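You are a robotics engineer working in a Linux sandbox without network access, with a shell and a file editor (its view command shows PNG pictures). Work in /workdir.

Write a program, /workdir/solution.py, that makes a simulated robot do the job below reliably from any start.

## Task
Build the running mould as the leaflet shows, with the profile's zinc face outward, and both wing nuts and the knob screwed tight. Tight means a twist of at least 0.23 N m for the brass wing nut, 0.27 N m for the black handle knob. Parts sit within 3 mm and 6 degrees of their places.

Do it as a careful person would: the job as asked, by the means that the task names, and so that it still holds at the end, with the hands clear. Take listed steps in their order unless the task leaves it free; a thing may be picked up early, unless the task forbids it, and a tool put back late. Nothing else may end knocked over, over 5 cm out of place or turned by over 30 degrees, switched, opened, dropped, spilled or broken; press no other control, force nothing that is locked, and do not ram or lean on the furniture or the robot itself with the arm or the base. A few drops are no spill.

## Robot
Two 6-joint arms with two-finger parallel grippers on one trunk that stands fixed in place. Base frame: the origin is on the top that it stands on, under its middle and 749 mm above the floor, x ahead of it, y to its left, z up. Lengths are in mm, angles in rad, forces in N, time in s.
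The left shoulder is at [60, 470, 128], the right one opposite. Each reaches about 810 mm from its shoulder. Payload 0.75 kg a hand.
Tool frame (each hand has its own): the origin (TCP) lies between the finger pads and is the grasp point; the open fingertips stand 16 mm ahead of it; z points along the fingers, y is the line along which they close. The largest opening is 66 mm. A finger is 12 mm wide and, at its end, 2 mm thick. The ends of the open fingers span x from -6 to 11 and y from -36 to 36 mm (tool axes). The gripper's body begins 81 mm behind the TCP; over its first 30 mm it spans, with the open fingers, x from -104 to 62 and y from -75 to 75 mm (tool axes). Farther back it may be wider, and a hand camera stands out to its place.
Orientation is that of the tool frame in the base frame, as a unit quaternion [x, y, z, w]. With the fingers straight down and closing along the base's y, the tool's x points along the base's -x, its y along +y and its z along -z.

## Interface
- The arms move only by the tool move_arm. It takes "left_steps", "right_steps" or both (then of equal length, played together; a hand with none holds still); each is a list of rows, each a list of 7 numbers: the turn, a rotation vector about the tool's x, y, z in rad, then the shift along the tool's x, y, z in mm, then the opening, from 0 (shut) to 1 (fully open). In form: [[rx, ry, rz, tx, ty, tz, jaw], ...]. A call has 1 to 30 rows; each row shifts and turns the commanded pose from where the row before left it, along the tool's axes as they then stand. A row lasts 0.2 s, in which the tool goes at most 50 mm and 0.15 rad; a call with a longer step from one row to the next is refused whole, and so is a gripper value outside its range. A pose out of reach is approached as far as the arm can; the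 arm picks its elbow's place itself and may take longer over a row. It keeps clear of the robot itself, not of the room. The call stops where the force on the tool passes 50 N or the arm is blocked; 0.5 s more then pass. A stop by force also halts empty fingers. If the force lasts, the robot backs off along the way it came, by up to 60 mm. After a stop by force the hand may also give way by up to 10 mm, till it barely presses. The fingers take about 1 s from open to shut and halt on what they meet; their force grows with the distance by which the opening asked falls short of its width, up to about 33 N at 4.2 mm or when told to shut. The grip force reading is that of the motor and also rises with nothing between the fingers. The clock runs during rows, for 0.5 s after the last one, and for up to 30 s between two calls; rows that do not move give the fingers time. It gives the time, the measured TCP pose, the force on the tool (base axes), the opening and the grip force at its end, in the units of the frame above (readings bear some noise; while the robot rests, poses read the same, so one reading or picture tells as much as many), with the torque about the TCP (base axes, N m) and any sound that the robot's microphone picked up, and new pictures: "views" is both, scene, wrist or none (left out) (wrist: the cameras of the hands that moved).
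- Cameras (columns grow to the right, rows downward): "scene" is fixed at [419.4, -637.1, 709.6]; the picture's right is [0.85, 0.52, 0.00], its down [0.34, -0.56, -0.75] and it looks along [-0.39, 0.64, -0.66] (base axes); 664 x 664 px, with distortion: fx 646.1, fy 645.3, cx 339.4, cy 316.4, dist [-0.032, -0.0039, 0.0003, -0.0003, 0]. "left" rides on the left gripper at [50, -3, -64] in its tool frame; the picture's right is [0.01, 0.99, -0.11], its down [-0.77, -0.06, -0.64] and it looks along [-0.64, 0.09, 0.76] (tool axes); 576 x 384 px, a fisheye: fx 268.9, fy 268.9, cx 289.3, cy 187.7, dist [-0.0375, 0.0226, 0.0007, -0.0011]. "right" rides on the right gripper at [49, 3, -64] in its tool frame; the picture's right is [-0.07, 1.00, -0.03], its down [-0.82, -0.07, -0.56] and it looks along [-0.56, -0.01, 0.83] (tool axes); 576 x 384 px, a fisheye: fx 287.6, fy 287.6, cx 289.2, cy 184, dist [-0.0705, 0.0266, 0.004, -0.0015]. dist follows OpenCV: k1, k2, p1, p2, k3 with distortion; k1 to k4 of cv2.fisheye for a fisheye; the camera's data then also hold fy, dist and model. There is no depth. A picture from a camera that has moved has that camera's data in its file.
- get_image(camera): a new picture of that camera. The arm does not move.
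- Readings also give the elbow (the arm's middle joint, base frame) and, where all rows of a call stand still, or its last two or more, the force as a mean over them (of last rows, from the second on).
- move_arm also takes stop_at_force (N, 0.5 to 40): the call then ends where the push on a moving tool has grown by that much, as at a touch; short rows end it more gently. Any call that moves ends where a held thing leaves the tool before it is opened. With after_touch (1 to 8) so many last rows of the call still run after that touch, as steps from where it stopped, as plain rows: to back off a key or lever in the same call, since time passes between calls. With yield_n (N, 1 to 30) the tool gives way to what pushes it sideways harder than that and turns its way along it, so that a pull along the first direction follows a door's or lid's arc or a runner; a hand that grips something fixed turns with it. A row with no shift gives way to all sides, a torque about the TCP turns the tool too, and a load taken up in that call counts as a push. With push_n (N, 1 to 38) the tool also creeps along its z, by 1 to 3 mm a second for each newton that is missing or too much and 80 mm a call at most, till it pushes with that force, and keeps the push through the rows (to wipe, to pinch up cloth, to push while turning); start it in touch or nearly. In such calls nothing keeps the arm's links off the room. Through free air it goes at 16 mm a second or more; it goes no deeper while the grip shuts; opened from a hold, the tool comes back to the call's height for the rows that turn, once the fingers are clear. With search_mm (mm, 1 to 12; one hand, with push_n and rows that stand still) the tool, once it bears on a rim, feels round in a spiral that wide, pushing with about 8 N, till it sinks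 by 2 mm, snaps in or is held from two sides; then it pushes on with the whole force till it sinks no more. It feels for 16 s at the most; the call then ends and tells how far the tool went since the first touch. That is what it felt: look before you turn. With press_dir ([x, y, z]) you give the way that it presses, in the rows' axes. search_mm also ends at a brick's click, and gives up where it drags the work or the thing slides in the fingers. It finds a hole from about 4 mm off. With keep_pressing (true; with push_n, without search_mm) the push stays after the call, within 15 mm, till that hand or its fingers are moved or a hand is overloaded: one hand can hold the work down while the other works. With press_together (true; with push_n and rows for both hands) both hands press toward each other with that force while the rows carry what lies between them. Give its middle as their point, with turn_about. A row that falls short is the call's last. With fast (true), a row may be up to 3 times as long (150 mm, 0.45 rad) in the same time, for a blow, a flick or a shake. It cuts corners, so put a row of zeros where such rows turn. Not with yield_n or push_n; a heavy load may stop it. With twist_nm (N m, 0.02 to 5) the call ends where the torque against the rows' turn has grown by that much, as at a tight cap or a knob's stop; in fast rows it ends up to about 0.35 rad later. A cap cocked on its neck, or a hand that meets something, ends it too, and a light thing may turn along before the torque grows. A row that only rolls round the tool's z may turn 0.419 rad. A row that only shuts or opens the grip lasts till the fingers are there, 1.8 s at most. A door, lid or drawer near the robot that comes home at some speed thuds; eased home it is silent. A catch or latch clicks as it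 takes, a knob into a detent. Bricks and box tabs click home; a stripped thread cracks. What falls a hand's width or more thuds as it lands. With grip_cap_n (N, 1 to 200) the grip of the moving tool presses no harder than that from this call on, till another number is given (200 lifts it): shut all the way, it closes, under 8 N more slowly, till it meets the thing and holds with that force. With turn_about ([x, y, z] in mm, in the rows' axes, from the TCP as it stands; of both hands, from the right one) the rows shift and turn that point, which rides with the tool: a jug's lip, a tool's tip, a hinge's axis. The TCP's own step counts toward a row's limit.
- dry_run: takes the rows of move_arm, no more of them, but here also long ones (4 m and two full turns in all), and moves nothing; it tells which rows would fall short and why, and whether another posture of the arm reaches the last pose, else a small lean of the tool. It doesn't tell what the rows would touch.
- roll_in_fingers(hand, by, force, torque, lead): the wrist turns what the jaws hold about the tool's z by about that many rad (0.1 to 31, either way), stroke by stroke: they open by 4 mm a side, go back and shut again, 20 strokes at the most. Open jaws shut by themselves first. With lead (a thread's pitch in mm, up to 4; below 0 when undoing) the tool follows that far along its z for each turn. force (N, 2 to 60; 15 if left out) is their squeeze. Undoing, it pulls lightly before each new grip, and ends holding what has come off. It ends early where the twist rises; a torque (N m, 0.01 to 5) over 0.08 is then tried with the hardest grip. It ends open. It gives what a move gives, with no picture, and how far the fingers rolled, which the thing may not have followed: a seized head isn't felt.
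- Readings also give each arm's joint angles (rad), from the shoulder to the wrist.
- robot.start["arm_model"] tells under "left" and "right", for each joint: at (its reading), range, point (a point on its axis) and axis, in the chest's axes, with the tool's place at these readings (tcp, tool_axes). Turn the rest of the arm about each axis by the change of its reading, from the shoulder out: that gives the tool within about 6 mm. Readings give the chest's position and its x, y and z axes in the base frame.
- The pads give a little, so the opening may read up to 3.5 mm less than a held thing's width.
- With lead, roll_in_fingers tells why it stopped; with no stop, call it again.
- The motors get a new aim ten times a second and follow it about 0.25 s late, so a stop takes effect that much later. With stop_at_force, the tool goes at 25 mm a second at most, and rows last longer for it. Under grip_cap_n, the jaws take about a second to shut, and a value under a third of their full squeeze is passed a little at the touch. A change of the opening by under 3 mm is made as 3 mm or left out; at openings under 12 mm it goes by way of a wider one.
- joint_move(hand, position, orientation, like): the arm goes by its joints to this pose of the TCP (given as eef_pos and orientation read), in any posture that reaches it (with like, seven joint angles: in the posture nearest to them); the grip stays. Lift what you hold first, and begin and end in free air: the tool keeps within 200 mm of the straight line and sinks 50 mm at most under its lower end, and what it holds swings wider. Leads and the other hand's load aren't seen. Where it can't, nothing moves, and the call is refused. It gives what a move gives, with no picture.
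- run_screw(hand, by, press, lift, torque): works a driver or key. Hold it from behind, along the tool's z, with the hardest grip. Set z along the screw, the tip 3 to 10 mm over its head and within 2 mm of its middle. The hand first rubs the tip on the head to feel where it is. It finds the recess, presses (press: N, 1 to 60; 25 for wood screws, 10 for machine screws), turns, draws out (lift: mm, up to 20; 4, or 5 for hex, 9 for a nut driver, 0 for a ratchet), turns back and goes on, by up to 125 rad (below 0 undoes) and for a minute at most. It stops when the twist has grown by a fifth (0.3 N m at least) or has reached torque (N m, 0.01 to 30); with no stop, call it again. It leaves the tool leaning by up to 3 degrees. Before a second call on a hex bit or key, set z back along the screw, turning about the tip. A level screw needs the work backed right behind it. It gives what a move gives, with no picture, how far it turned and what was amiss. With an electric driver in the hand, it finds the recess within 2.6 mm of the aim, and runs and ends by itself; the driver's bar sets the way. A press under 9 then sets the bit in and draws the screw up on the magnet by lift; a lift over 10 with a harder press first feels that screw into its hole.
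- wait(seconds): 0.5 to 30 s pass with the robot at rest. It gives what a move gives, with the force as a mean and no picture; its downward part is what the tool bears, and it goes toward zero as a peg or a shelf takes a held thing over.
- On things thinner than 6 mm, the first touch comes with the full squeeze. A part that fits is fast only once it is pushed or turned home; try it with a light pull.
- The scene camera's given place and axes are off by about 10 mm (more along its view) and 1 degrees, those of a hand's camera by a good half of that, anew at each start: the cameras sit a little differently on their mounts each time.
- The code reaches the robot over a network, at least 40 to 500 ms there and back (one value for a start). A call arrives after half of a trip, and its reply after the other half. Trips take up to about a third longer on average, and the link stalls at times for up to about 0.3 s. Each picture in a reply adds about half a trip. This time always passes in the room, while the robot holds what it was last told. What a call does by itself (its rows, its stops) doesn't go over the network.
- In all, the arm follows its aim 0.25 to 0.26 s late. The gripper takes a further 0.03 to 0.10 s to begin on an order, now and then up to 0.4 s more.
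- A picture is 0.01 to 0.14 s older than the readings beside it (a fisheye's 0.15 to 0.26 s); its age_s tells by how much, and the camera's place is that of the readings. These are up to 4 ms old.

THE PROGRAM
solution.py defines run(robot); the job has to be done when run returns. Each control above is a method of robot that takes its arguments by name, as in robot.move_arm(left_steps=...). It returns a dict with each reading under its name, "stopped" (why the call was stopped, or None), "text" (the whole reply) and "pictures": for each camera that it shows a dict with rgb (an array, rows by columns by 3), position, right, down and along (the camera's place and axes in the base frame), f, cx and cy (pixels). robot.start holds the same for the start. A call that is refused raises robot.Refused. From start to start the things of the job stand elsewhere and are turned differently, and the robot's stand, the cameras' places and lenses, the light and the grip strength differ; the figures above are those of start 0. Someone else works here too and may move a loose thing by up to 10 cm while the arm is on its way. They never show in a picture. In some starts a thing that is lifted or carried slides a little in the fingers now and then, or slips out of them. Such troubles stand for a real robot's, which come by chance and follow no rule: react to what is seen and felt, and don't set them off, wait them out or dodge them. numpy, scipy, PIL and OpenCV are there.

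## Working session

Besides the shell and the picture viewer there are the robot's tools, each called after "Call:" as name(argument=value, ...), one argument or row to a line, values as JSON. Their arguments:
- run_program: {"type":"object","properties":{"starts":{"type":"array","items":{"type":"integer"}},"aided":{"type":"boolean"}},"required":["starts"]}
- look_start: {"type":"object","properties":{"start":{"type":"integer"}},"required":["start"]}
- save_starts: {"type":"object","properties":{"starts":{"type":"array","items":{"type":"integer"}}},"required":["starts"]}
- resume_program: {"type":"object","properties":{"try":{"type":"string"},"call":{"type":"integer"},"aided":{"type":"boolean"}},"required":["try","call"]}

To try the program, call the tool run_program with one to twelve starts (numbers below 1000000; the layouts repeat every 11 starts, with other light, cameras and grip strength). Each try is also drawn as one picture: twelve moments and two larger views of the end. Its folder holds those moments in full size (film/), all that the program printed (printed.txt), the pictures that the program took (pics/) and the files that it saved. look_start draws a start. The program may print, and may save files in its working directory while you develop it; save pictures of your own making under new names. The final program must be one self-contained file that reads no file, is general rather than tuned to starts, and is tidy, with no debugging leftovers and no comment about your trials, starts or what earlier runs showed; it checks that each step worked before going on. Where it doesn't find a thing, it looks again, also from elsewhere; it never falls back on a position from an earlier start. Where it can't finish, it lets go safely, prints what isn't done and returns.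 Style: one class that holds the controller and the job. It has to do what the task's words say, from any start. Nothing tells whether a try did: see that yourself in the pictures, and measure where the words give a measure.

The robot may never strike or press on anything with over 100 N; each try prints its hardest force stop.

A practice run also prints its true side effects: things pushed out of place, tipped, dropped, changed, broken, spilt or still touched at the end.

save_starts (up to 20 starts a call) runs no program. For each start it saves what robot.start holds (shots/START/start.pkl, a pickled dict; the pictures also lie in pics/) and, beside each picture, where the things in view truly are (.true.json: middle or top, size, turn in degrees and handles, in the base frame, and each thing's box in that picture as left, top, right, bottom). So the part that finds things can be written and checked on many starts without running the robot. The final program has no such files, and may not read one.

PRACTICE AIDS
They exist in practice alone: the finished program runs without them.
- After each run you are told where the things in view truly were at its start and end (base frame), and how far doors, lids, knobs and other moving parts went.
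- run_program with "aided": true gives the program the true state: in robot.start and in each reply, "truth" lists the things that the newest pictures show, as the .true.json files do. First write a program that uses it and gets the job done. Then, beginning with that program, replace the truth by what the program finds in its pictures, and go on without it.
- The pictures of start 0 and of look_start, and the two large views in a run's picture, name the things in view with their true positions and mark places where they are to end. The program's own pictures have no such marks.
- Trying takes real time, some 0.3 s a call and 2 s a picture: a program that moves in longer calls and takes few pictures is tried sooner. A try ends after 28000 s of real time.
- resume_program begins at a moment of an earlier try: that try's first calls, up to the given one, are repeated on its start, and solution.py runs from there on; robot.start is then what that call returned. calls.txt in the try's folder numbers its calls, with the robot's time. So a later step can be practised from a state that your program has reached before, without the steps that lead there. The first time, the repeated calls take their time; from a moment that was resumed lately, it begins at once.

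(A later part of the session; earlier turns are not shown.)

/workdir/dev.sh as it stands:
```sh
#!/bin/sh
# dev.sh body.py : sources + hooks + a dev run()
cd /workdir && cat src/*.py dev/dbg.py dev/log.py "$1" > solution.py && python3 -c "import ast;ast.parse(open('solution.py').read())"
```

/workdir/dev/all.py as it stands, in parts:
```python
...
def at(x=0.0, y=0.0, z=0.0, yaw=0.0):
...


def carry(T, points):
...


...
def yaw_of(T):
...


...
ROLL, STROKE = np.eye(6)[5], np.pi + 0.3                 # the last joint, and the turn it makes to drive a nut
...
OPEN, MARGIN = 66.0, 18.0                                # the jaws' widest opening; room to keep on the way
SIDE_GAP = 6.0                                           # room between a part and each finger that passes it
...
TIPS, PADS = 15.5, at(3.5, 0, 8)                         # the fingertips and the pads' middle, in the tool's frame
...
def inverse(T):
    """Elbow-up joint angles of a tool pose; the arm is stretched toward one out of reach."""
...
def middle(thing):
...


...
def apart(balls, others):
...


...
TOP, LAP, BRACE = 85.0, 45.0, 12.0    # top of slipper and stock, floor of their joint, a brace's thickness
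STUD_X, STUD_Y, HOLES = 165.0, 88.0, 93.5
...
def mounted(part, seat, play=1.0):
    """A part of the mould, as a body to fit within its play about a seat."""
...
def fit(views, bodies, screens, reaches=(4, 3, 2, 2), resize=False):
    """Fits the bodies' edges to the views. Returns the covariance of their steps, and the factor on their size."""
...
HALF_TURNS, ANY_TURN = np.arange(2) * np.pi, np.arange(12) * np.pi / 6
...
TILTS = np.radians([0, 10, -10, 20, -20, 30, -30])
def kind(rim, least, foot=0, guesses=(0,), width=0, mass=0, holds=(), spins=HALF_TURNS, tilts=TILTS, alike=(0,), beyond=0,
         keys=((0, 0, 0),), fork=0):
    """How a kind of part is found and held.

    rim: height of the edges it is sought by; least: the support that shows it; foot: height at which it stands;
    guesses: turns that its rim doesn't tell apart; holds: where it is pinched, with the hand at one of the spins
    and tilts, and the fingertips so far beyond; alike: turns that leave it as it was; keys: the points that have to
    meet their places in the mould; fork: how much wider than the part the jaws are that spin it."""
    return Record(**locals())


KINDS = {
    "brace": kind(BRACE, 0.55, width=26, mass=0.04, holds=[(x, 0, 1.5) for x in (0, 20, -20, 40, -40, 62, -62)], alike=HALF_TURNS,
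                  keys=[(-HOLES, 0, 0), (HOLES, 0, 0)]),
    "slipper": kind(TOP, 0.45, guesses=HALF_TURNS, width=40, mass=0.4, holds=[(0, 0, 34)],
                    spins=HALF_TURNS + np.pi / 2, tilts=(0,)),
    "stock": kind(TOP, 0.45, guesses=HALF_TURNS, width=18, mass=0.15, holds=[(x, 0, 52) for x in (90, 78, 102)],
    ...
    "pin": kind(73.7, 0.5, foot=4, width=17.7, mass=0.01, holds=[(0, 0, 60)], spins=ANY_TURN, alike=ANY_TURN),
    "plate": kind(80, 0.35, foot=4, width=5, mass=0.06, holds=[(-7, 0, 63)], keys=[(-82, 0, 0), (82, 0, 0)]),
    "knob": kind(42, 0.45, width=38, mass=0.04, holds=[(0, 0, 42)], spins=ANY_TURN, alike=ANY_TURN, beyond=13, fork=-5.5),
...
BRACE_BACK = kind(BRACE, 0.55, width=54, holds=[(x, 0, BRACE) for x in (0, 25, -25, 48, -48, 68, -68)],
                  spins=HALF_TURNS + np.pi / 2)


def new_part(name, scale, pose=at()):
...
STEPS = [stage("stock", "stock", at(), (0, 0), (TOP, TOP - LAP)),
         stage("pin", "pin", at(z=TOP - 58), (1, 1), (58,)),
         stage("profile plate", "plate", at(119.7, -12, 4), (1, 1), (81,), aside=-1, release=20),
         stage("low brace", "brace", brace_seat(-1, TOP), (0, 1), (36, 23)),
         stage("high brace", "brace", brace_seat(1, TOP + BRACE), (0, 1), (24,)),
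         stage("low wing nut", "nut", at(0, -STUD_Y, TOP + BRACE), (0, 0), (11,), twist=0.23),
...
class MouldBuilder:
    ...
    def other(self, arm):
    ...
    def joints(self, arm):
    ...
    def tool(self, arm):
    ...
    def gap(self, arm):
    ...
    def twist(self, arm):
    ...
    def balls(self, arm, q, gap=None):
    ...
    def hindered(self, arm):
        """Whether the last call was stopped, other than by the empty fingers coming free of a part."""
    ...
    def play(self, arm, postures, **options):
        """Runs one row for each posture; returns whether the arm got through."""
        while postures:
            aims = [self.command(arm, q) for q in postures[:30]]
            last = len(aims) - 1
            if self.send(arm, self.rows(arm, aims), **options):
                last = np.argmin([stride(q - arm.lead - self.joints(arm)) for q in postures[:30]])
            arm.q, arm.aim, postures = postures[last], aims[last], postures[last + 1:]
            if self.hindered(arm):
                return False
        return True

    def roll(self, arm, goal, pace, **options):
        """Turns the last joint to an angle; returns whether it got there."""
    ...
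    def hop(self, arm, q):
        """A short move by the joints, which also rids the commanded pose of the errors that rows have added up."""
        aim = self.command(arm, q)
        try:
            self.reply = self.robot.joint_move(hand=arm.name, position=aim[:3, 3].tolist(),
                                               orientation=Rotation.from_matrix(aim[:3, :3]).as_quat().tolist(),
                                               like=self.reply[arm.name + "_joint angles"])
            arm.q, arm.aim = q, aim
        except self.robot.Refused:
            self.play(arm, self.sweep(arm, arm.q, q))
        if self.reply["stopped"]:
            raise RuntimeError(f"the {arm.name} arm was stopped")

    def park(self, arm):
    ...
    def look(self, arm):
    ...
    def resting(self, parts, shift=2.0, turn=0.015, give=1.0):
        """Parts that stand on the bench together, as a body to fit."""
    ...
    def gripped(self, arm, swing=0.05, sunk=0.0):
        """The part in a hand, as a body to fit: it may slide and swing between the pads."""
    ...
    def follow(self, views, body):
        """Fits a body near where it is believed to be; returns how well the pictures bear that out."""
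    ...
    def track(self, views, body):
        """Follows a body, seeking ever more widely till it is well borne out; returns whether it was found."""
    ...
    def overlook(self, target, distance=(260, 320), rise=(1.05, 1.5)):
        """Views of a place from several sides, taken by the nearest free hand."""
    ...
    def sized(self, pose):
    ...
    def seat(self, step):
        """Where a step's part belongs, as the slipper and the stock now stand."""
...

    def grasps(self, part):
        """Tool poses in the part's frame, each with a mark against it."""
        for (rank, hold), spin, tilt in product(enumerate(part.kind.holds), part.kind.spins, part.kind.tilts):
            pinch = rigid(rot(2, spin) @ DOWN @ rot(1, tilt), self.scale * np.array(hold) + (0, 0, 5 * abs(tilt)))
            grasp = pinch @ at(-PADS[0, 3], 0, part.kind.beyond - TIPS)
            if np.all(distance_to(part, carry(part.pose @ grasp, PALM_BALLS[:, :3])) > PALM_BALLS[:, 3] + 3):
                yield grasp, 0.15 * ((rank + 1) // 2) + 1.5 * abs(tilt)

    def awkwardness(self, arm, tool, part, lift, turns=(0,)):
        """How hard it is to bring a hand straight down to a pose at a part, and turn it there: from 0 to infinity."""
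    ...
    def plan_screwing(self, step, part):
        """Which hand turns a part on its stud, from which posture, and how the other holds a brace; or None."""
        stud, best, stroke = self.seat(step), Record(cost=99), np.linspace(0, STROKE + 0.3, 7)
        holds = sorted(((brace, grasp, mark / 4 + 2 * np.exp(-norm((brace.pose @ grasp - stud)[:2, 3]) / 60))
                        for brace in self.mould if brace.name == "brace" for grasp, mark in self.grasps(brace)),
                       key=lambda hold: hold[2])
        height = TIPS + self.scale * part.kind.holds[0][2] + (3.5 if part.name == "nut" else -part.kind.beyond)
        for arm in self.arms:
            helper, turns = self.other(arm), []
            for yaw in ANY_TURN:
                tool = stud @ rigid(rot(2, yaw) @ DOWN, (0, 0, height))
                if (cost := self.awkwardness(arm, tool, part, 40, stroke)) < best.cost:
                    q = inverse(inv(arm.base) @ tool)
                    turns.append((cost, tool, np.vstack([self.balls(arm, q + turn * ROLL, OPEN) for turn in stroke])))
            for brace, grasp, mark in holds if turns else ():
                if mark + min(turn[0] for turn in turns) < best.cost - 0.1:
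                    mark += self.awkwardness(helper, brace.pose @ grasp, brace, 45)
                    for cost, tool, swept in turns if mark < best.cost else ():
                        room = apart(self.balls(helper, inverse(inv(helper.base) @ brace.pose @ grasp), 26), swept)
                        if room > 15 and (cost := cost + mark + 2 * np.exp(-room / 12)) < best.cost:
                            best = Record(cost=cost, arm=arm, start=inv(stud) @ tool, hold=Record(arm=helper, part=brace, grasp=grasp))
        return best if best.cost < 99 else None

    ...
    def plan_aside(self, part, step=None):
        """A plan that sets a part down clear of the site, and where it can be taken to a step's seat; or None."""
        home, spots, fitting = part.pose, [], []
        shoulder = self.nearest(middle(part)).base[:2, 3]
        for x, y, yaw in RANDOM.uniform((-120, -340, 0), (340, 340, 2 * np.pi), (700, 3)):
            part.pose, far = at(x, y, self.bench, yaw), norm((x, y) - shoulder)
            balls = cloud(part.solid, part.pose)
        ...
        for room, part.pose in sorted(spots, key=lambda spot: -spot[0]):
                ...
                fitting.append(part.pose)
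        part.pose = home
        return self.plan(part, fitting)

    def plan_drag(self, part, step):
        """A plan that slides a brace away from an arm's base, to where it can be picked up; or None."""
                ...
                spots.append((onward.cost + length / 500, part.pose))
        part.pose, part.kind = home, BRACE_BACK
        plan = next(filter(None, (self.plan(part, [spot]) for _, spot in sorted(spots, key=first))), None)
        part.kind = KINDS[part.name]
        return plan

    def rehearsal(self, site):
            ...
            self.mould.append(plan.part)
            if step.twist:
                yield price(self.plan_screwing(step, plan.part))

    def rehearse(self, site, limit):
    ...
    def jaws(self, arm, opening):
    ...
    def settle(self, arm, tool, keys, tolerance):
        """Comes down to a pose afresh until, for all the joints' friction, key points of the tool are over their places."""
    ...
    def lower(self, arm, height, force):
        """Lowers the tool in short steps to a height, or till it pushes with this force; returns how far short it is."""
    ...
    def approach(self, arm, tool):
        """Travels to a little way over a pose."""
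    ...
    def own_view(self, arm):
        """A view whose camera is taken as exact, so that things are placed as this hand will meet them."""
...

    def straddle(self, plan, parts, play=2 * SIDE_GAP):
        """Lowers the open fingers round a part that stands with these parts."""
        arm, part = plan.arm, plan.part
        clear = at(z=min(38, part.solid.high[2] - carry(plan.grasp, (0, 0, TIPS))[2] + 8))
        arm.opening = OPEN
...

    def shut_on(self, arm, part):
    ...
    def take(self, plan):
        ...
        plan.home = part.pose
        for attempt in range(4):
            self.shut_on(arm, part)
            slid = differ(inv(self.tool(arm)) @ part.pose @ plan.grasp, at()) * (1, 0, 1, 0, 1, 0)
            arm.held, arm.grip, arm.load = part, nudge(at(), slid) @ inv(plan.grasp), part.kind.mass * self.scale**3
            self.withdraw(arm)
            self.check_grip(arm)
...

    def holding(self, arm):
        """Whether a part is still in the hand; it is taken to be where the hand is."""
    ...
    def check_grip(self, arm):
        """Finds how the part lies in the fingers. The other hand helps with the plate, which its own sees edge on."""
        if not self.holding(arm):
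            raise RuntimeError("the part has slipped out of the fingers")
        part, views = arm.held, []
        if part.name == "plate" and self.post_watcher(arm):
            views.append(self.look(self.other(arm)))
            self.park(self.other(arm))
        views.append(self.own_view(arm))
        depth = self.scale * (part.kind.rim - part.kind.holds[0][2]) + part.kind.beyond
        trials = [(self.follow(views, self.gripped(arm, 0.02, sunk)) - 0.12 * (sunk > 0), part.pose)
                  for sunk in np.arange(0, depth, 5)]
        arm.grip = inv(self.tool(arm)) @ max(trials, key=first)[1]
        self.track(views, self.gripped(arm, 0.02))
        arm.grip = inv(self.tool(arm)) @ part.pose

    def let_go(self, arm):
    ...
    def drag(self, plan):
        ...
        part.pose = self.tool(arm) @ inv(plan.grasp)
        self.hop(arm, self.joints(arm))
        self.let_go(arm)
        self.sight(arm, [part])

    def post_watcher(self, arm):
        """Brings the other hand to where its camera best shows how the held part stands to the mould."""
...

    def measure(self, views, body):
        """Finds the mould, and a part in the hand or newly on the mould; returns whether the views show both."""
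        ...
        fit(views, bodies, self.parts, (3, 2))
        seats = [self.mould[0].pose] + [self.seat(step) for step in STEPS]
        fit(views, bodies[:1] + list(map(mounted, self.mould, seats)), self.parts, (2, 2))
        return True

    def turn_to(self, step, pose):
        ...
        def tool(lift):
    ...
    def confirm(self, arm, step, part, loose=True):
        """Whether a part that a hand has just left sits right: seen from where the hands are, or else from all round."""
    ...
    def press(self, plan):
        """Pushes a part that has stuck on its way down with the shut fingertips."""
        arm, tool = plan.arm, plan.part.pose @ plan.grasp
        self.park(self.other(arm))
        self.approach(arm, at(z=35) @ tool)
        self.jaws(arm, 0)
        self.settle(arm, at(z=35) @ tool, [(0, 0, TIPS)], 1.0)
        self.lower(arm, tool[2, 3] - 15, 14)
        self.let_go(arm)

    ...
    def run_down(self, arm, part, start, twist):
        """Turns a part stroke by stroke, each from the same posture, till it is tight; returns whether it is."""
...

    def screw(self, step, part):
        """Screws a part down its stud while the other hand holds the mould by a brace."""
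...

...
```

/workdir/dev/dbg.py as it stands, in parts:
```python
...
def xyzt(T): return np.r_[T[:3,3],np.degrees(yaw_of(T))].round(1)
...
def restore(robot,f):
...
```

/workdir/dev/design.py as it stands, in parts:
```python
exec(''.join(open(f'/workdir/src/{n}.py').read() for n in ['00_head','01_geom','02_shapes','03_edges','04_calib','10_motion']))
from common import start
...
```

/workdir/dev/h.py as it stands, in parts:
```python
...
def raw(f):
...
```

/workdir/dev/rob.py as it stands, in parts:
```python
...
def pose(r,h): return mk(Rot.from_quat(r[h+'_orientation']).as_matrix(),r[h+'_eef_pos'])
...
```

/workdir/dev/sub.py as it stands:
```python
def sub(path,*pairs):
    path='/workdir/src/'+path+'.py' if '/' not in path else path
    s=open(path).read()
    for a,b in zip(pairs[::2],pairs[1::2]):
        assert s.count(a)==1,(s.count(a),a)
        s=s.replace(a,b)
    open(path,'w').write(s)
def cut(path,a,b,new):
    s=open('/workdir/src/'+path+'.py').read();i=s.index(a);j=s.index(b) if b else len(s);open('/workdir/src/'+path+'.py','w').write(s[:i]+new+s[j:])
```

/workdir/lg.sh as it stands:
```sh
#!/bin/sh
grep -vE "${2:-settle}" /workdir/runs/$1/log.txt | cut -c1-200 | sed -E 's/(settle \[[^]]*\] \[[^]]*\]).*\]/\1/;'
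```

```bash
cd /workdir/dev; python3 - <<'E'
from sub import *
sub('05_job','''         keys=((0, 0, 0),), fork=0):''','''         hover=38, keys=((0, 0, 0),), fork=0):''',
'''and tilts, and the fingertips so far beyond; alike: turns that leave it as it was; keys: the points that have to
    meet their places in the mould; fork: how much wider than the part the jaws are that spin it."""''',
'''and tilts, and the fingertips so far beyond; hover: how high over its hold the hand takes aim; alike: turns that
    leave it as it was; keys: the points that have to meet their places in the mould; fork: how much wider than the
    part the jaws are that spin it."""''',
'holds=[(-7, 0, 63)], keys','holds=[(-7, 0, 50)], hover=50, keys',
'''                  spins=HALF_TURNS + np.pi / 2)
''','''                  spins=HALF_TURNS + np.pi / 2)
STOCK_STUD = kind(TOP, 0.45, width=6, holds=[(STUD_X, 0, TOP + 2 * BRACE + 3)])
''','release=20)','release=33)')
sub('12_plan','''        part.pose, part.kind = home, BRACE_BACK
        plan = next(filter(None, (self.plan(part, [spot]) for _, spot in sorted(spots, key=first))), None)
        part.kind = KINDS[part.name]
        return plan
''','''        part.pose = home
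        return self.plan_slide(part, BRACE_BACK, [spot for _, spot in sorted(spots, key=first)])
''','''    def plan_drag(self, part, step):''','''    def plan_slide(self, part, touch, spots):
        """A plan that slides a part to the first possible spot, touching it elsewhere than at its holds; or None."""
        part.kind = touch
        plan = next(filter(None, (self.plan(part, [spot]) for spot in spots)), None)
        part.kind = KINDS[part.name]
        return plan

    def plan_drag(self, part, step):''')
sub('10_motion','''        if self.reply["stopped"]:
            raise RuntimeError(f"the {arm.name} arm was stopped")''','''        if self.hindered(arm):
            raise RuntimeError(f"the {arm.name} arm was stopped")''')
sub('13_hand','at(z=min(38, part','at(z=min(part.kind.hover, part',
'''        if not self.holding(arm):
            raise RuntimeError("the part has slipped out of the fingers")
        part, views = arm.held, []
        if part.name == "plate" and self.post_watcher(arm):
            views.append(self.look(self.other(arm)))
            self.park(self.other(arm))
        views.append(self.own_view(arm))
        depth = self.scale * (part.kind.rim - part.kind.holds[0][2]) + part.kind.beyond
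        trials = [(self.follow(views, self.gripped(arm, 0.02, sunk)) - 0.12 * (sunk > 0), part.pose)
                  for sunk in np.arange(0, depth, 5)]
''','''        part, views = arm.held, []
        if part.name == "plate" and self.holding(arm) and self.post_watcher(arm):
            views.append(self.look(self.other(arm)))
            self.park(self.other(arm))
        views.append(self.own_view(arm))
        if not self.holding(arm):
            raise RuntimeError(f"the {part.name} has slipped out of the fingers")
        trials = [(self.follow(views, self.gripped(arm, 0.02, sunk)) - 0.12 * (sunk > 0), part.pose)
                  for sunk in np.arange(0, self.depth(part), 5)]
''','''    def straddle(self, plan''','''    def depth(self, part):
        """How far under a part's rim the fingertips hold it."""
        return self.scale * (part.kind.rim - part.kind.holds[0][2]) + part.kind.beyond

    def straddle(self, plan''',
'''        seats = [self.mould[0].pose] + [self.seat(step) for step in STEPS]
        fit(views, bodies[:1] + list(map(mounted, self.mould, seats)), self.parts, (2, 2))
        return True
''','''        fit(views, bodies[:1] + self.members(), self.parts, (2, 2))
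        return True
''','''    def measure(self, views, body):''','''    def members(self):
        """The mould's parts, each as a body to fit about its seat."""
        return list(map(mounted, self.mould, [self.mould[0].pose] + [self.seat(step) for step in STEPS]))

    def measure(self, views, body):''',
'''        arm, tool = plan.arm, plan.part.pose @ plan.grasp
        self.park(self.other(arm))
        self.approach(arm, at(z=35) @ tool)
        self.jaws(arm, 0)
        self.settle(arm, at(z=35) @ tool, [(0, 0, TIPS)], 1.0)
        self.lower(arm, tool[2, 3] - 15, 14)
''','''        arm, tool = plan.arm, at(z=self.depth(plan.part) + 12) @ plan.part.pose @ plan.grasp
        self.park(self.other(arm))
        self.approach(arm, tool)
        self.jaws(arm, 0)
        self.settle(arm, tool, [(0, 0, TIPS)], 1.0)
        self.lower(arm, tool[2, 3] - 50, 14)
''')
cut('13_hand','    def screw(self, step, part):',None,'''    def engage(self, step, part):
        """Has one hand hold a brace and sets the other round a part on its stud; returns it and its strokes' start."""
        plan = self.plan_screwing(step, part)
        if plan is None:
            raise RuntimeError(f"the hands have no room to screw the {step.name}")
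        arm, start = plan.arm, self.seat(step) @ plan.start
        self.note("screwing", arm.name, plan.cost, carry(inv(self.mould[0].pose), (plan.hold.part.pose @ plan.hold.grasp)[:3, 3]), np.degrees(np.arccos(-plan.hold.grasp[2, 2])))
        ahead = (yaw_of(start) - yaw_of(part.pose)) % np.pi * (part.name == "nut")
        fork = Record(arm=arm, part=part, grasp=inv(part.pose) @ start @ at(yaw=ahead))
        self.park(arm)
        self.straddle(plan.hold, self.mould + [part])
        self.shut_on(plan.hold.arm, plan.hold.part)
        self.straddle(fork, self.mould + [part])
        self.hop(arm, self.joints(arm))
        return arm, inverse(inv(arm.base) @ self.seat(step) @ plan.start)

    def disengage(self, arm, step, part, lag):
        """Takes both hands off the mould; the turned part trails its hand by the lag."""
        part.pose = at(*self.seat(step)[:3, 3], yaw_of(self.tool(arm)) + lag)
        self.jaws(arm, OPEN - 20)
        self.let_go(arm)
        self.let_go(self.other(arm))

    def screw(self, step, part):
        arm, start = self.engage(step, part)
        tight = self.run_down(arm, part, start, step.twist)
        self.disengage(arm, step, part, 0.5)
        part.pose = at(z=6) @ part.pose
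        if not (self.confirm(arm, step, part, loose=False) and tight):
            raise RuntimeError(f"the {step.name} isn't screwed tight")

    def ease(self, step, part):
        """Undoes a tight part by about half a turn."""
        arm, start = self.engage(step, part)
        for angle in (arm.q[5], start[5] + STROKE):
            self.jaws(arm, OPEN - 10)
            self.roll(arm, angle, 0.39)
            self.jaws(arm, 0)
            self.roll(arm, start[5], 0.12, twist_nm=1)
        self.disengage(arm, step, part, -0.5)

    def skew(self, nut):
        """How far the low brace's outer hole stands to the side of where a square mould has it."""
        slipper, stock, _, _, brace, _ = self.mould
        views = self.overlook(middle(stock), (200, 260))
        if not self.track(views, self.resting(self.mould + [nut], give=2)):
            raise RuntimeError("the mould isn't where it should be")
        fit(views, self.members(), self.parts)
        fit(views, self.members(), self.parts, (2, 2))
        self.note("skew", carry(inv(slipper.pose) @ brace.pose, self.scale * np.array(brace.kind.keys))[:, :2], carry(inv(slipper.pose) @ stock.pose, (165 * self.scale, 0, 0)))
        return max(carry(inv(slipper.pose) @ brace.pose, self.scale * np.array(brace.kind.keys)), key=first)[1]

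    def square_up(self, nut):
        """Swings the stock square to the slipper, by shutting the jaws on its stud just past where that belongs."""
        slipper, stock = self.mould[:2]
        for attempt in range(3):
            skew = self.skew(nut)
            if abs(skew) < 0.8 or not (plan := self.plan_slide(stock, STOCK_STUD, [stock.pose])):
                return
            plan.grasp = inv(stock.pose) @ slipper.pose @ at(y=-1.5 * np.sign(skew)) @ plan.grasp
            self.park(self.other(plan.arm))
            self.straddle(plan, self.mould + [nut], SIDE_GAP)
            self.jaws(plan.arm, 0)
            self.note("stud", self.gap(plan.arm), carry(inv(slipper.pose), self.tool(plan.arm)[:3, 3]))
            self.let_go(plan.arm)

    def lock_square(self, step, nut):
        """Screws the first nut tight, which fixes the stock's angle; it is eased again while that is out of square."""
        for attempt in range(3):
            self.square_up(nut)
            self.screw(step, nut)
            if attempt == 2 or abs(self.skew(nut)) < 1.7:
                return
            self.ease(step, nut)

''')
sub('14_build','''        if step.twist:
            self.screw(step, part)
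        self.mould''','''        if step.twist and self.mould[-1].name == "brace":
            self.lock_square(step, part)
        elif step.twist:
            self.screw(step, part)
        self.mould''','''            self.hop(arm, self.joints(arm))
            if self.holding(arm):
''','''            held = self.holding(arm)
            self.hop(arm, self.joints(arm))
            if held:
''')
E
cd ..; grep checkpoint runs/031_start42/log.txt
```

```text
  92 == checkpoint set_up t 146.50 cpu 47
  194 == checkpoint slipper t 296.40 cpu 91
  276 == checkpoint inserted stock t 402.20 cpu 96
  283 == checkpoint stock t 412.40 cpu 96
  353 == checkpoint inserted pin t 500.20 cpu 100
  360 == checkpoint pin t 510.40 cpu 101
  428 == checkpoint inserted profile plate t 602.60 cpu 106
  435 == checkpoint profile plate t 613.50 cpu 107
  512 == checkpoint inserted low brace t 707.20 cpu 113
  519 == checkpoint low brace t 717.00 cpu 114
  573 == checkpoint inserted high brace t 790.90 cpu 120
  580 == checkpoint high brace t 800.60 cpu 121
  622 == checkpoint inserted low wing nut t 860.00 cpu 124
  629 == checkpoint before screw t 870.30 cpu 125
  733 == checkpoint low wing nut t 1133.40 cpu 128
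  790 == checkpoint inserted high wing nut t 1215.10 cpu 133
  797 == checkpoint before screw t 1225.80 cpu 134
  905 == checkpoint high wing nut t 1489.30 cpu 138
  973 == checkpoint inserted knob t 1579.40 cpu 144
  980 == checkpoint before screw t 1589.50 cpu 145
  1111 == checkpoint knob t 1857.00 cpu 149
```

```bash
cd /workdir; cat > dev/r2.py <<'E'
def run(robot):
    m=restore(robot,'/workdir/runs/031_start42/ck_629.pkl')
    try:
        step=STEPS[5];nut=m.errand.part
        for k in range(3):
            m.square_up(nut);m.screw(step,nut);m.note('AFTER',float(m.skew(nut)),xyzt(nut.pose),[t['yaw'] for t in m.robot.truth if 'nut' in t['name']])
            if k<2: m.ease(step,nut);m.look(m.arms[0]);m.note('EASED',xyzt(nut.pose),[t['yaw'] for t in m.robot.truth if 'nut' in t['name']])
    except Exception:
        import traceback;t=traceback.format_exc();print(t.splitlines()[-1]);open('err.txt','w').write(t)
E
./dev.sh dev/r2.py
```

```text
(no output)
```

Call:
resume_program(
  try="031_start42",
  call=629,
  aided=true,
)

```text
start 42: the program ran to its end; ended at 1759 s after 449 calls; force stops 0; side effects: none; picture: runs/034_start42/film.png
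truly, at the start (base frame, mm): slotted beech slipper middle [38.0, -144.0, 58.0], turned 103.0 degrees; notched pine stock middle [-65.0, 192.0, 59.0], turned 94.0 degrees; zinc profile plate middle [52.0, 234.0, 55.0], turned -110.0 degrees; red-headed locking pin middle [15.0, 132.0, 40.0], turned -169.0 degrees; dark wooden brace middle [94.0, -247.0, 5.0], turned -168.0 degrees; dark wooden brace middle [104.0, -304.0, 5.0], turned -177.0 degrees; brass wing nut middle [185.0, 125.0, 8.0], turned 75.0 degrees; brass wing nut middle [207.0, 219.0, 8.0], turned 127.0 degrees; black handle knob middle [161.0, 377.0, 26.0], turned 91.0 degrees; slotted wooden block middle [47.0, 220.0, 11.0], turned 70.0 degrees
truly, at the end (base frame, mm): slotted beech slipper middle [188.0, 25.0, 58.0], turned -132.0 degrees; notched pine stock middle [123.0, -40.0, 59.0], turned -131.0 degrees; zinc profile plate middle [100.0, -58.0, 55.0], turned -131.0 degrees; red-headed locking pin middle [188.0, 24.0, 62.0], turned 60.0 degrees; dark wooden brace middle [167.0, -65.0, 101.0], turned 21.0 degrees; dark wooden brace middle [101.0, -8.0, 89.0], turned -104.0 degrees; brass wing nut middle [185.0, 125.0, 8.0], turned 75.0 degrees; brass wing nut middle [124.0, 83.0, 104.0], turned -98.0 degrees; black handle knob middle [161.0, 377.0, 26.0], turned 91.0 degrees; slotted wooden block middle [49.0, 220.0, 11.0], turned 70.0 degrees; leaflet middle [-252.0, -120.0, 142.0], turned 87.0 degrees
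```

```bash
cd /workdir; ./lg.sh 034_start42 'settle|follow|lower|TRUE' | head -70; cat runs/034_start42/err.txt
```

```text
  650 skew [162.3 -0.1 -0.3 -88.0] [162.8 0.2 -0.3]
  650 == checkpoint before screw t 916.20 cpu 3
  650 screwing left 0.67 [146.6 10.4 111.3] 30.00
  666 grip 24.50 25.69 33.50
  688 stroke [1.0 -0.1 -0.1] 18.60 0.09 [0.0 2.9 -1.4] [96.6 -91.4 110.2] 971.60
  692 stroke [-1.3 -1.1 -0.1] 18.00 0.11 [-2.4 0.8 -0.4] [96.6 -91.4 110.2] 986.40
  696 stroke [-0.4 -0.1 -1.0] 18.30 0.15 [0.1 -5.5 0.5] [96.7 -91.4 110.2] 1002.40
  700 stroke [-0.4 -0.2 -1.2] 18.60 0.10 [-0.7 -1.1 0.0] [96.7 -91.4 110.2] 1019.00
  704 stroke [-0.0 0.2 -1.2] 18.00 0.15 [0.3 -7.9 1.1] [96.7 -91.4 110.2] 1035.40
  708 stroke [0.3 0.7 -0.4] 18.30 0.13 [0.1 -7.5 0.4] [96.7 -91.3 110.2] 1051.40
  712 stroke [0.2 0.1 -0.2] 18.30 0.12 [-0.9 -3.7 -0.1] [96.7 -91.3 110.2] 1065.80
  716 stroke [-0.0 0.8 0.5] 18.30 0.10 [-1.0 -1.9 -1.1] [96.7 -91.3 110.2] 1080.70
  720 stroke [-0.2 0.1 0.6] 18.60 0.10 [-1.3 -3.5 -0.4] [96.7 -91.3 110.2] 1094.70
  724 stroke [0.1 0.8 0.6] 18.60 0.15 [-0.7 -3.9 0.2] [96.8 -91.4 110.2] 1110.70
  728 stroke [0.3 0.9 0.5] 18.00 0.09 [-0.6 -2.6 -0.3] [96.8 -91.4 110.2] 1122.70
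  732 stroke [-0.1 -0.4 0.7] 18.30 0.07 [-1.5 -4.2 -0.1] [96.8 -91.4 110.2] 1137.20
   ! 736 move_arm stopped in row 28 (left hand): the torque grew by the amount asked; the commanded pose is now the measured one
  744 tight 14.60 0.10 [0.0 0.0 3.2 4.0 3.9 4.2 4.1 4.8 4.8] [96.9 -91.6 110.2]
  755 rest True 2 [-0.6 -0.6 -0.1]
  774 skew [162.6 3.0 1.2 -87.0] [163.0 4.3 0.0]
  774 AFTER 3.04 [120.4 86.0 95.0 80.8] [75.0, -98.0]
  774 screwing left 0.61 [146.4 14.0 111.5] 30.00
  790 grip 24.50 25.69 33.10
  824 EASED [121.1 85.5 95.1 -160.4] [75.0, -150.0]
  844 skew [162.4 0.5 0.3 -88.1] [163.4 0.7 -0.3]
  844 == checkpoint before screw t 1343.00 cpu 12
  844 screwing left 0.66 [146.2 10.8 111.4] 30.00
  861 grip 24.50 25.69 33.10
  881 stroke [0.3 1.0 0.2] 18.30 0.10 [-1.7 -0.1 -0.2] [98.0 -91.8 109.9] 1401.60
   ! 885 move_arm stopped in row 26 (left hand): the torque grew by the amount asked; the commanded pose is now the measured one
  897 tight 14.60 0.07 [0.0 0.0 0.5 2.6 2.3 2.7 3.1 3.3 3.3 3.6 4.1 4.2 4.5] [98.0 -92.0 110.0]
  908 rest True 2 [-0.2 -0.2 0.0]
  927 skew [162.5 3.2 1.2 -86.9] [163.0 4.1 -0.5]
  927 AFTER 3.19 [122.6 85.0 95.4 84.1] [75.0, -96.0]
  927 screwing left 0.62 [146.1 14.1 111.1] 30.00
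  943 grip 24.50 25.69 32.80
  976 EASED [122.7 84.8 95.6 -161.0] [75.0, -131.0]
  997 skew [162.6 0.3 0.3 -88.1] [163.2 1.6 -0.3]
  997 == checkpoint before screw t 1615.70 cpu 20
  997 screwing left 0.66 [145.8 11.4 111.2] 30.00
  1013 grip 24.50 25.69 33.50
  1033 stroke [-0.7 0.4 0.1] 18.00 0.12 [-1.4 3.4 -1.7] [98.9 -89.8 110.0] 1675.70
   ! 1037 move_arm stopped in row 26 (left hand): the torque grew by the amount asked; the commanded pose is now the measured one
  1048 tight 14.60 0.10 [0.0 0.0 3.0 2.4 2.6 2.6 3.1 3.1 3.5 3.8 4.2 4.4] [99.1 -90.2 110.1]
  1059 rest True 2 [-0.1 -0.3 0.1]
  1078 skew [163.3 1.8 1.1 -86.7] [163.4 2.6 -0.2]
  1078 AFTER 1.79 [124.1 84.6 94.9 81.8] [75.0, -98.0]cat: runs/034_start42/err.txt: No such file or directory
```

```bash
cd /workdir/dev; cat > skew2.py <<'E'
from h import *
import re
for d in sum([sorted(glob.glob('/workdir/runs/%s_*'%r)) for r in sys.argv[1:]],[]):
    out=[];H=None
    for l in open(d+'/log.txt'):
        k=re.match(r'\s*(\d+) == checkpoint (.*) t ',l)
        if ' tight ' in l: H=np.array(l.split('[')[-1].strip()[:-1].split(),float)
        if k and k[2] in('high brace','low wing nut','high wing nut','knob'):
            m,_=raw(d+'/ck_%s.pkl'%k[1])
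            o=carry(inv(m.mould[0].pose)@m.mould[1].pose,(165*m.scale,0,0))
            if H is not None: out.append('  hold(%4d,%4d)'%tuple(carry(inv(m.mould[0].pose),H)[:2]))
            out.append('%5.1f'%o[1])
    print(d[-7:],*out)
E
python3 skew2.py 029 031
```

```text
start22   0.9   hold(  20,  81)   5.0
start23  -0.1   hold(  17,  76)  -1.6   hold( 141,   5)  -3.7   hold(  19,  75)  -3.8
start24   2.1   hold( 146,  11)   1.5   hold(  19, -78)  -0.9   hold(  20, -77)  -2.0
start25
start26   0.2   hold( 139,  11)   0.9   hold( 138,  10)   1.0   hold(  17,  74)   0.8
start27  -1.0   hold( 103,  27)  -0.3   hold(  15, -74)   2.6   hold(  15, -74)   1.6
start28
start29   1.9   hold( 143,  14)   3.0   hold( 146,  10)   1.6   hold(  19, -76)   1.3
start30  -1.5   hold( 140,   9)  -0.8   hold( 141,   7)  -1.8   hold(  17, -75)  -2.3
start31  -1.5   hold( 146,  10)   2.7   hold(  17, -78)   2.7
start32   0.0   hold(  15,  79)   0.8   hold(  21, -76)  -0.5   hold(  18,  78)  -0.8
start33   1.0   hold(  23,  79)   2.6   hold( 153,  11)   1.4   hold(  23, -81)   1.3
start34   0.5   hold(  17,  74)   0.8   hold( 144,  11)  -1.6   hold(  18, -75)  -1.2
start35   0.5   hold( 145,  15)   3.3   hold( 147,  12)   2.6   hold(  18, -76)   2.3
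start36  -0.6   hold(  18,  74)  -3.0   hold( 146,   9)  -3.5   hold(  19,  76)  -3.3
start37  -1.7   hold( 140,  10)  -0.8   hold( 144,  13)   0.9   hold(  19, -79)   0.9
start38  -0.5   hold( 102,  27)  -0.9   hold(  13, -73)  -1.3   hold(  14, -72)  -1.8
start39   1.5   hold(  21,  78)   2.3   hold( 152,  11)   1.1   hold(  21, -80)   0.4
start40  -1.2   hold( 142,  17)  -0.6   hold( 145,  11)   1.8   hold(  20,  78)   0.9
start41  -1.1   hold( 139,  10)   0.9   hold( 142,  12)   0.6   hold(  20, -74)  -0.2
start42   1.9   hold( 148,  11)   3.4   hold(  19, -76)   4.4   hold(  20, -76)   4.1
start43  -2.4   hold(  16,  79)   0.3   hold(  20, -76)  -0.3   hold(  18,  77)  -0.2
```

```bash
cd /workdir; cat > dev/r2.py <<'E'
KNOB_SIDES = Record(**{**vars(KINDS["knob"]), "spins": HALF_TURNS})
SLIPPER_SIDES = Record(**{**vars(KINDS["slipper"]), "holds": [(0,y,66) for y in (40,-40)], "tilts":TILTS})
def skew_of(self,knob):
    ok=self.measure(self.overlook(middle(self.mould[1]), (200, 260)), mounted(knob, knob.pose))
    true = self.mould[0].pose @ self.sized(STEPS[-1].seat)
    skew = carry(inv(true), knob.pose[:3, 3])[1]
    self.note('skew',ok,float(skew),carry(inv(self.mould[0].pose)@self.mould[1].pose,(165*self.scale,0,0)),[(t['name'][-5:],t['yaw']) for t in self.robot.truth if t['name'][-3:] in('nut','nob','per')])
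    return true,skew
def square_up(self, knob):
    slipper=self.mould[0]
    for extra in (0.02,0.04,0.07):
        true,skew=skew_of(self,knob)
        if abs(skew) < 1.0: return
        knob.pose, knob.kind, slipper.kind = true @ at(y=skew), KNOB_SIDES, SLIPPER_SIDES
        best=[]
        for arm in self.arms:
            helper=self.other(arm)
            for (g,a),(h,b) in product(self.grasps(knob),self.grasps(slipper)):
                c=a+b+self.awkwardness(arm,knob.pose@g,knob,40)+self.awkwardness(helper,slipper.pose@h,slipper,45)
                if c<99:
                    room=apart(self.balls(arm,inverse(inv(arm.base)@knob.pose@g),66),self.balls(helper,inverse(inv(helper.base)@slipper.pose@h),66))
                    if room>15: best.append((c+2*np.exp(-room/12),Record(arm=arm,part=knob,grasp=g),Record(arm=helper,part=slipper,grasp=h)))
        c,plan,hold=min(best,key=first);self.note('plan',float(c),len(best))
        arm=hold.arm
        self.park(plan.arm)
        self.straddle(hold, self.mould + [knob]);self.shut_on(hold.arm,slipper)
        self.straddle(plan, self.mould + [knob])
        F=lambda a:true[:3,:3].T@np.array(self.reply[a.name+'_ft_force'])
        self.shut_on(plan.arm, knob)
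        for a in self.arms: self.hop(a,self.joints(a))
        q0=arm.q[5];j0=self.joints(arm)[5]
        def peek():
            V=[self.own_view(a) for a in self.arms];P=[p.pose for p in self.parts]
            ok=self.measure(V,mounted(knob,knob.pose));self.note('peek',ok,carry(inv(self.mould[0].pose)@self.mould[1].pose,(165*self.scale,0,0)),xyzt(slipper.pose))
        peek()
        for k,a in enumerate(np.arange(0.01,abs(skew)/165+extra+0.005,0.01)):
            self.roll(arm,q0-np.sign(skew)*a,0.05)
            self.note('F',float(a*1000),float((self.joints(arm)[5]-j0)*1000),self.twist(arm),F(arm),F(plan.arm),carry(inv(true),self.tool(arm)[:3,3]),carry(inv(true),self.tool(plan.arm)[:3,3]))
            if abs(self.twist(arm))>0.9: break
        peek()
        self.roll(arm,q0-skew/165,0.05)
        peek()
        self.let_go(plan.arm);self.let_go(hold.arm)
    skew_of(self,knob)
def run(robot):
    import glob
    m=restore(robot,'/workdir/runs/031_start42/ck_1111.pkl');m.errand=None
    try:
        square_up(m,m.mould.pop())
    except Exception:
        import traceback;t=traceback.format_exc();print(t.splitlines()[-1]);open('err.txt','w').write(t)
E
./dev.sh dev/r2.py
```

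```text
(no output)
```

Call:
resume_program(
  try="031_start42",
  call=1111,
  aided=true,
)

```text
start 42: the program ran to its end; ended at 2340 s after 300 calls; force stops 0; side effects: none; picture: runs/035_start42/film.png
truly, at the start (base frame, mm): slotted beech slipper middle [38.0, -144.0, 58.0], turned 103.0 degrees; notched pine stock middle [-65.0, 192.0, 59.0], turned 94.0 degrees; zinc profile plate middle [52.0, 234.0, 55.0], turned -110.0 degrees; red-headed locking pin middle [15.0, 132.0, 40.0], turned -169.0 degrees; dark wooden brace middle [94.0, -247.0, 5.0], turned -168.0 degrees; dark wooden brace middle [104.0, -304.0, 5.0], turned -177.0 degrees; brass wing nut middle [185.0, 125.0, 8.0], turned 75.0 degrees; brass wing nut middle [207.0, 219.0, 8.0], turned 127.0 degrees; black handle knob middle [161.0, 377.0, 26.0], turned 91.0 degrees; slotted wooden block middle [47.0, 220.0, 11.0], turned 70.0 degrees
truly, at the end (base frame, mm): slotted beech slipper middle [181.0, 30.0, 58.0], turned -130.0 degrees; notched pine stock middle [118.0, -37.0, 59.0], turned -129.0 degrees; zinc profile plate middle [96.0, -56.0, 55.0], turned -129.0 degrees; red-headed locking pin middle [180.0, 29.0, 62.0], turned 62.0 degrees; dark wooden brace middle [163.0, -62.0, 101.0], turned 24.0 degrees; dark wooden brace middle [97.0, -6.0, 89.0], turned -100.0 degrees; brass wing nut middle [248.0, -26.0, 116.0], turned 85.0 degrees; brass wing nut middle [114.0, 86.0, 104.0], turned -95.0 degrees; black handle knob middle [79.0, -98.0, 134.0], turned 151.0 degrees; slotted wooden block middle [49.0, 220.0, 11.0], turned 70.0 degrees; leaflet middle [-252.0, -120.0, 142.0], turned 87.0 degrees
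```

```bash
cd /workdir; ./lg.sh 035_start42 'settle|follow|lower|TRUE' | head -70; cat runs/035_start42/err.txt
```

```text
  1133 skew True 4.03 [163.3 3.8 -0.0] [('ipper', -132.0), ('g nut', 82.0), ('g nut', -98.0), (' knob', 150.0)]
  1133 plan 0.35 91
  1158 grip 39.40 39.52 32.60
  1180 grip 34.70 37.55 33.30
  1186 peek True [163.3 4.3 -0.1] [185.0 26.8 -0.6 -131.6]
  1187 F 10.00 0.01 -0.27 [-0.3 -0.4 0.3] [1.7 1.7 -1.1] [-164.1 -39.6 -29.2] [3.9 2.3 42.2]
  1188 F 20.00 0.01 -0.46 [-2.6 -1.1 -0.2] [0.8 1.2 -1.7] [-164.1 -39.6 -29.2] [3.9 2.3 42.2]
  1189 F 30.00 -2.10 -0.69 [-2.4 -1.5 0.9] [2.0 2.9 -2.0] [-164.1 -39.7 -29.2] [3.8 2.4 42.2]
  1190 F 40.00 -11.31 -0.74 [-2.5 -1.1 -1.1] [1.3 1.5 -2.3] [-163.7 -39.9 -29.5] [3.9 2.9 42.3]
  1194 peek True [163.3 4.4 0.0] [184.3 27.4 -0.4 -131.1]
  1199 peek True [163.3 4.5 -0.0] [184.3 27.5 -0.4 -131.0]
  1225 skew True 3.90 [163.4 3.8 0.2] [('ipper', -131.0), ('g nut', 83.0), ('g nut', -97.0), (' knob', 150.0)]
  1225 plan 0.35 91
  1249 grip 39.40 39.52 33.20
  1269 grip 34.70 37.55 33.20
  1275 peek True [163.3 4.2 -0.1] [183.8 29.2 -0.4 -130.9]
  1276 F 10.00 0.00 -0.24 [-1.0 -1.3 1.3] [1.4 3.0 -1.7] [-164.7 -40.2 -29.2] [3.6 2.1 42.5]
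  1277 F 20.00 0.00 -0.53 [-2.6 -0.1 0.9] [2.1 1.6 -1.3] [-164.7 -40.2 -29.2] [3.6 2.1 42.4]
  1278 F 30.00 0.00 -0.79 [-2.8 -0.8 1.1] [1.2 1.5 -1.9] [-164.7 -40.2 -29.2] [3.6 2.1 42.4]
  1279 F 40.00 -13.63 -0.75 [-2.9 -1.4 -2.2] [1.7 3.3 -1.4] [-164.4 -40.7 -29.2] [3.6 2.5 42.4]
  1280 F 50.00 -21.15 -0.74 [-1.9 -1.9 -2.4] [2.2 2.2 0.4] [-164.2 -41.1 -29.2] [3.7 2.9 42.6]
  1281 F 60.00 -25.46 -0.91 [-2.0 -2.0 -1.5] [2.3 2.7 0.1] [-163.9 -41.1 -29.3] [3.6 3.0 42.7]
  1285 peek True [163.3 4.3 -0.2] [182.9 29.9 -0.5 -130.2]
  1290 peek True [163.3 4.4 -0.1] [182.9 29.9 -0.5 -130.2]
  1317 skew True 4.06 [163.1 3.8 -0.4] [('ipper', -131.0), ('g nut', 84.0), ('g nut', -96.0), (' knob', 151.0)]
  1317 plan 0.36 91
  1343 grip 39.40 39.52 33.10
  1363 grip 34.40 37.55 33.00
  1369 peek True [163.3 4.2 -0.1] [182.8 31.3 -0.5 -130.3]
  1370 F 10.00 0.00 -0.25 [-1.1 -1.5 1.3] [-1.0 -1.3 1.2] [-164.6 -39.1 -29.4] [4.5 2.6 40.7]
  1371 F 20.00 0.00 -0.51 [-2.1 -1.4 0.0] [-1.0 0.2 1.4] [-164.6 -39.1 -29.4] [4.5 2.6 40.7]
  1372 F 30.00 -0.95 -0.66 [-2.7 -1.3 -0.9] [-1.0 -0.7 1.7] [-164.6 -39.1 -29.4] [4.5 2.6 40.7]
  1373 F 40.00 -8.90 -0.76 [-2.3 -1.5 -2.3] [0.2 -0.9 2.0] [-164.5 -39.4 -29.4] [4.5 2.6 40.9]
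  1374 F 50.00 -19.17 -0.83 [-3.5 -3.8 -1.9] [-1.1 -0.4 1.3] [-164.3 -39.9 -29.6] [4.4 2.5 40.9]
  1375 F 60.00 -32.11 -0.92 [-4.5 -3.8 -2.1] [0.1 -0.2 0.5] [-164.3 -40.6 -29.4] [4.4 2.5 40.9]
  1379 peek True [163.3 4.2 -0.3] [181.6 32.3 -0.4 -129.7]
  1384 peek True [163.3 4.2 -0.3] [181.6 32.3 -0.4 -129.7]
  1411 skew True 3.78 [163.3 3.7 -0.2] [('ipper', -130.0), ('g nut', 85.0), ('g nut', -95.0), (' knob', 151.0)]cat: runs/035_start42/err.txt: No such file or directory
```

```bash
cd /workdir/dev; python3 - <<'E'
from sub import *
sub('05_job','''holds=[(0, 0, 34)],
''','''holds=[(0, 0, 34)], hover=50,
''','''STOCK_STUD =''','''SLIPPER_ENDS = kind(TOP, 0.45, width=40, holds=[(0, y, 66) for y in (100, -100, 40, -40)], spins=HALF_TURNS + np.pi / 2)
STOCK_STUD =''')
sub('12_plan','''    def grasps(self, part):
        """Tool poses in the part's frame, each with a mark against it."""
        for (rank, hold), spin, tilt in product(enumerate(part.kind.holds), part.kind.spins, part.kind.tilts):
''','''    def grasps(self, part, touch=None):
        """Tool poses in the part's frame, each with a mark against it."""
        touch = touch or part.kind
        for (rank, hold), spin, tilt in product(enumerate(touch.holds), touch.spins, touch.tilts):
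''','0, part.kind.beyond - TIPS)','0, touch.beyond - TIPS)',
'and how the other holds a brace; or None','and how the other holds the mould; or None',
'''        holds = sorted(((brace, grasp, mark / 4 + 2 * np.exp(-norm((brace.pose @ grasp - stud)[:2, 3]) / 60))
                        for brace in self.mould if brace.name == "brace" for grasp, mark in self.grasps(brace)),
                       key=lambda hold: hold[2])
''','''        handles = [(self.mould[0], SLIPPER_ENDS, 0)] * (part.name == "nut")
        handles += [(brace, brace.kind, len(handles)) for brace in self.mould if brace.name == "brace"]
        holds = sorted(((fault + mark / 4 + 2 * np.exp(-norm((handle.pose @ grasp - stud)[:2, 3]) / 60), handle, grasp)
                        for handle, touch, fault in handles for grasp, mark in self.grasps(handle, touch)), key=first)
''','''            for brace, grasp, mark in holds if turns else ():''','''            for mark, handle, grasp in holds if turns else ():''',
'helper, brace.pose @ grasp, brace, 45)','helper, handle.pose @ grasp, handle, handle.kind.hover + 7)',
'''inverse(inv(helper.base) @ brace.pose @ grasp), 26), swept)''','''inverse(inv(helper.base) @ handle.pose @ grasp), handle.kind.width), swept)''',
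'part=brace, grasp=grasp','part=handle, grasp=grasp')
sub('13_hand','Has one hand hold a brace and','Has one hand hold the mould and','''        for attempt in range(3):
            self.square_up(nut)
            self.screw(step, nut)
            if attempt == 2 or abs(self.skew(nut)) < 1.7:
''','''        for attempt in range(4):
            self.square_up(nut)
            self.screw(step, nut)
            if attempt == 3 or abs(self.skew(nut)) < 1.4 + 0.15 * attempt:
''')
E
cd ..; cat > dev/r2.py <<'E'
def run(robot):
    m=restore(robot,'/workdir/runs/031_start42/ck_629.pkl')
    try:
        step=STEPS[5];nut=m.errand.part
        for k in range(4):
            m.square_up(nut);m.screw(step,nut);m.note('AFTER',float(m.skew(nut)),xyzt(nut.pose),[t['yaw'] for t in m.robot.truth if 'nut' in t['name']])
            if k<3: m.ease(step,nut);m.look(m.arms[0]);m.note('EASED',xyzt(nut.pose),[t['yaw'] for t in m.robot.truth if 'nut' in t['name']])
    except Exception:
        import traceback;t=traceback.format_exc();print(t.splitlines()[-1]);open('err.txt','w').write(t)
E
./dev.sh dev/r2.py
```

```text
(no output)
```

Call:
resume_program(
  try="031_start42",
  call=629,
  aided=true,
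)

```text
start 42: the program ran to its end; ended at 2034 s after 676 calls; force stops 0; side effects: none; picture: runs/036_start42/film.png
truly, at the start (base frame, mm): slotted beech slipper middle [38.0, -144.0, 58.0], turned 103.0 degrees; notched pine stock middle [-65.0, 192.0, 59.0], turned 94.0 degrees; zinc profile plate middle [52.0, 234.0, 55.0], turned -110.0 degrees; red-headed locking pin middle [15.0, 132.0, 40.0], turned -169.0 degrees; dark wooden brace middle [94.0, -247.0, 5.0], turned -168.0 degrees; dark wooden brace middle [104.0, -304.0, 5.0], turned -177.0 degrees; brass wing nut middle [185.0, 125.0, 8.0], turned 75.0 degrees; brass wing nut middle [207.0, 219.0, 8.0], turned 127.0 degrees; black handle knob middle [161.0, 377.0, 26.0], turned 91.0 degrees; slotted wooden block middle [47.0, 220.0, 11.0], turned 70.0 degrees
truly, at the end (base frame, mm): slotted beech slipper middle [186.0, 29.0, 58.0], turned -131.0 degrees; notched pine stock middle [121.0, -36.0, 59.0], turned -131.0 degrees; zinc profile plate middle [98.0, -54.0, 55.0], turned -131.0 degrees; red-headed locking pin middle [186.0, 28.0, 62.0], turned 60.0 degrees; dark wooden brace middle [164.0, -63.0, 101.0], turned 21.0 degrees; dark wooden brace middle [98.0, -4.0, 89.0], turned -103.0 degrees; brass wing nut middle [185.0, 125.0, 8.0], turned 75.0 degrees; brass wing nut middle [121.0, 86.0, 104.0], turned -98.0 degrees; black handle knob middle [161.0, 377.0, 26.0], turned 91.0 degrees; leaflet middle [-252.0, -120.0, 142.0], turned 87.0 degrees; slotted wooden block middle [49.0, 220.0, 11.0], turned 70.0 degrees
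```

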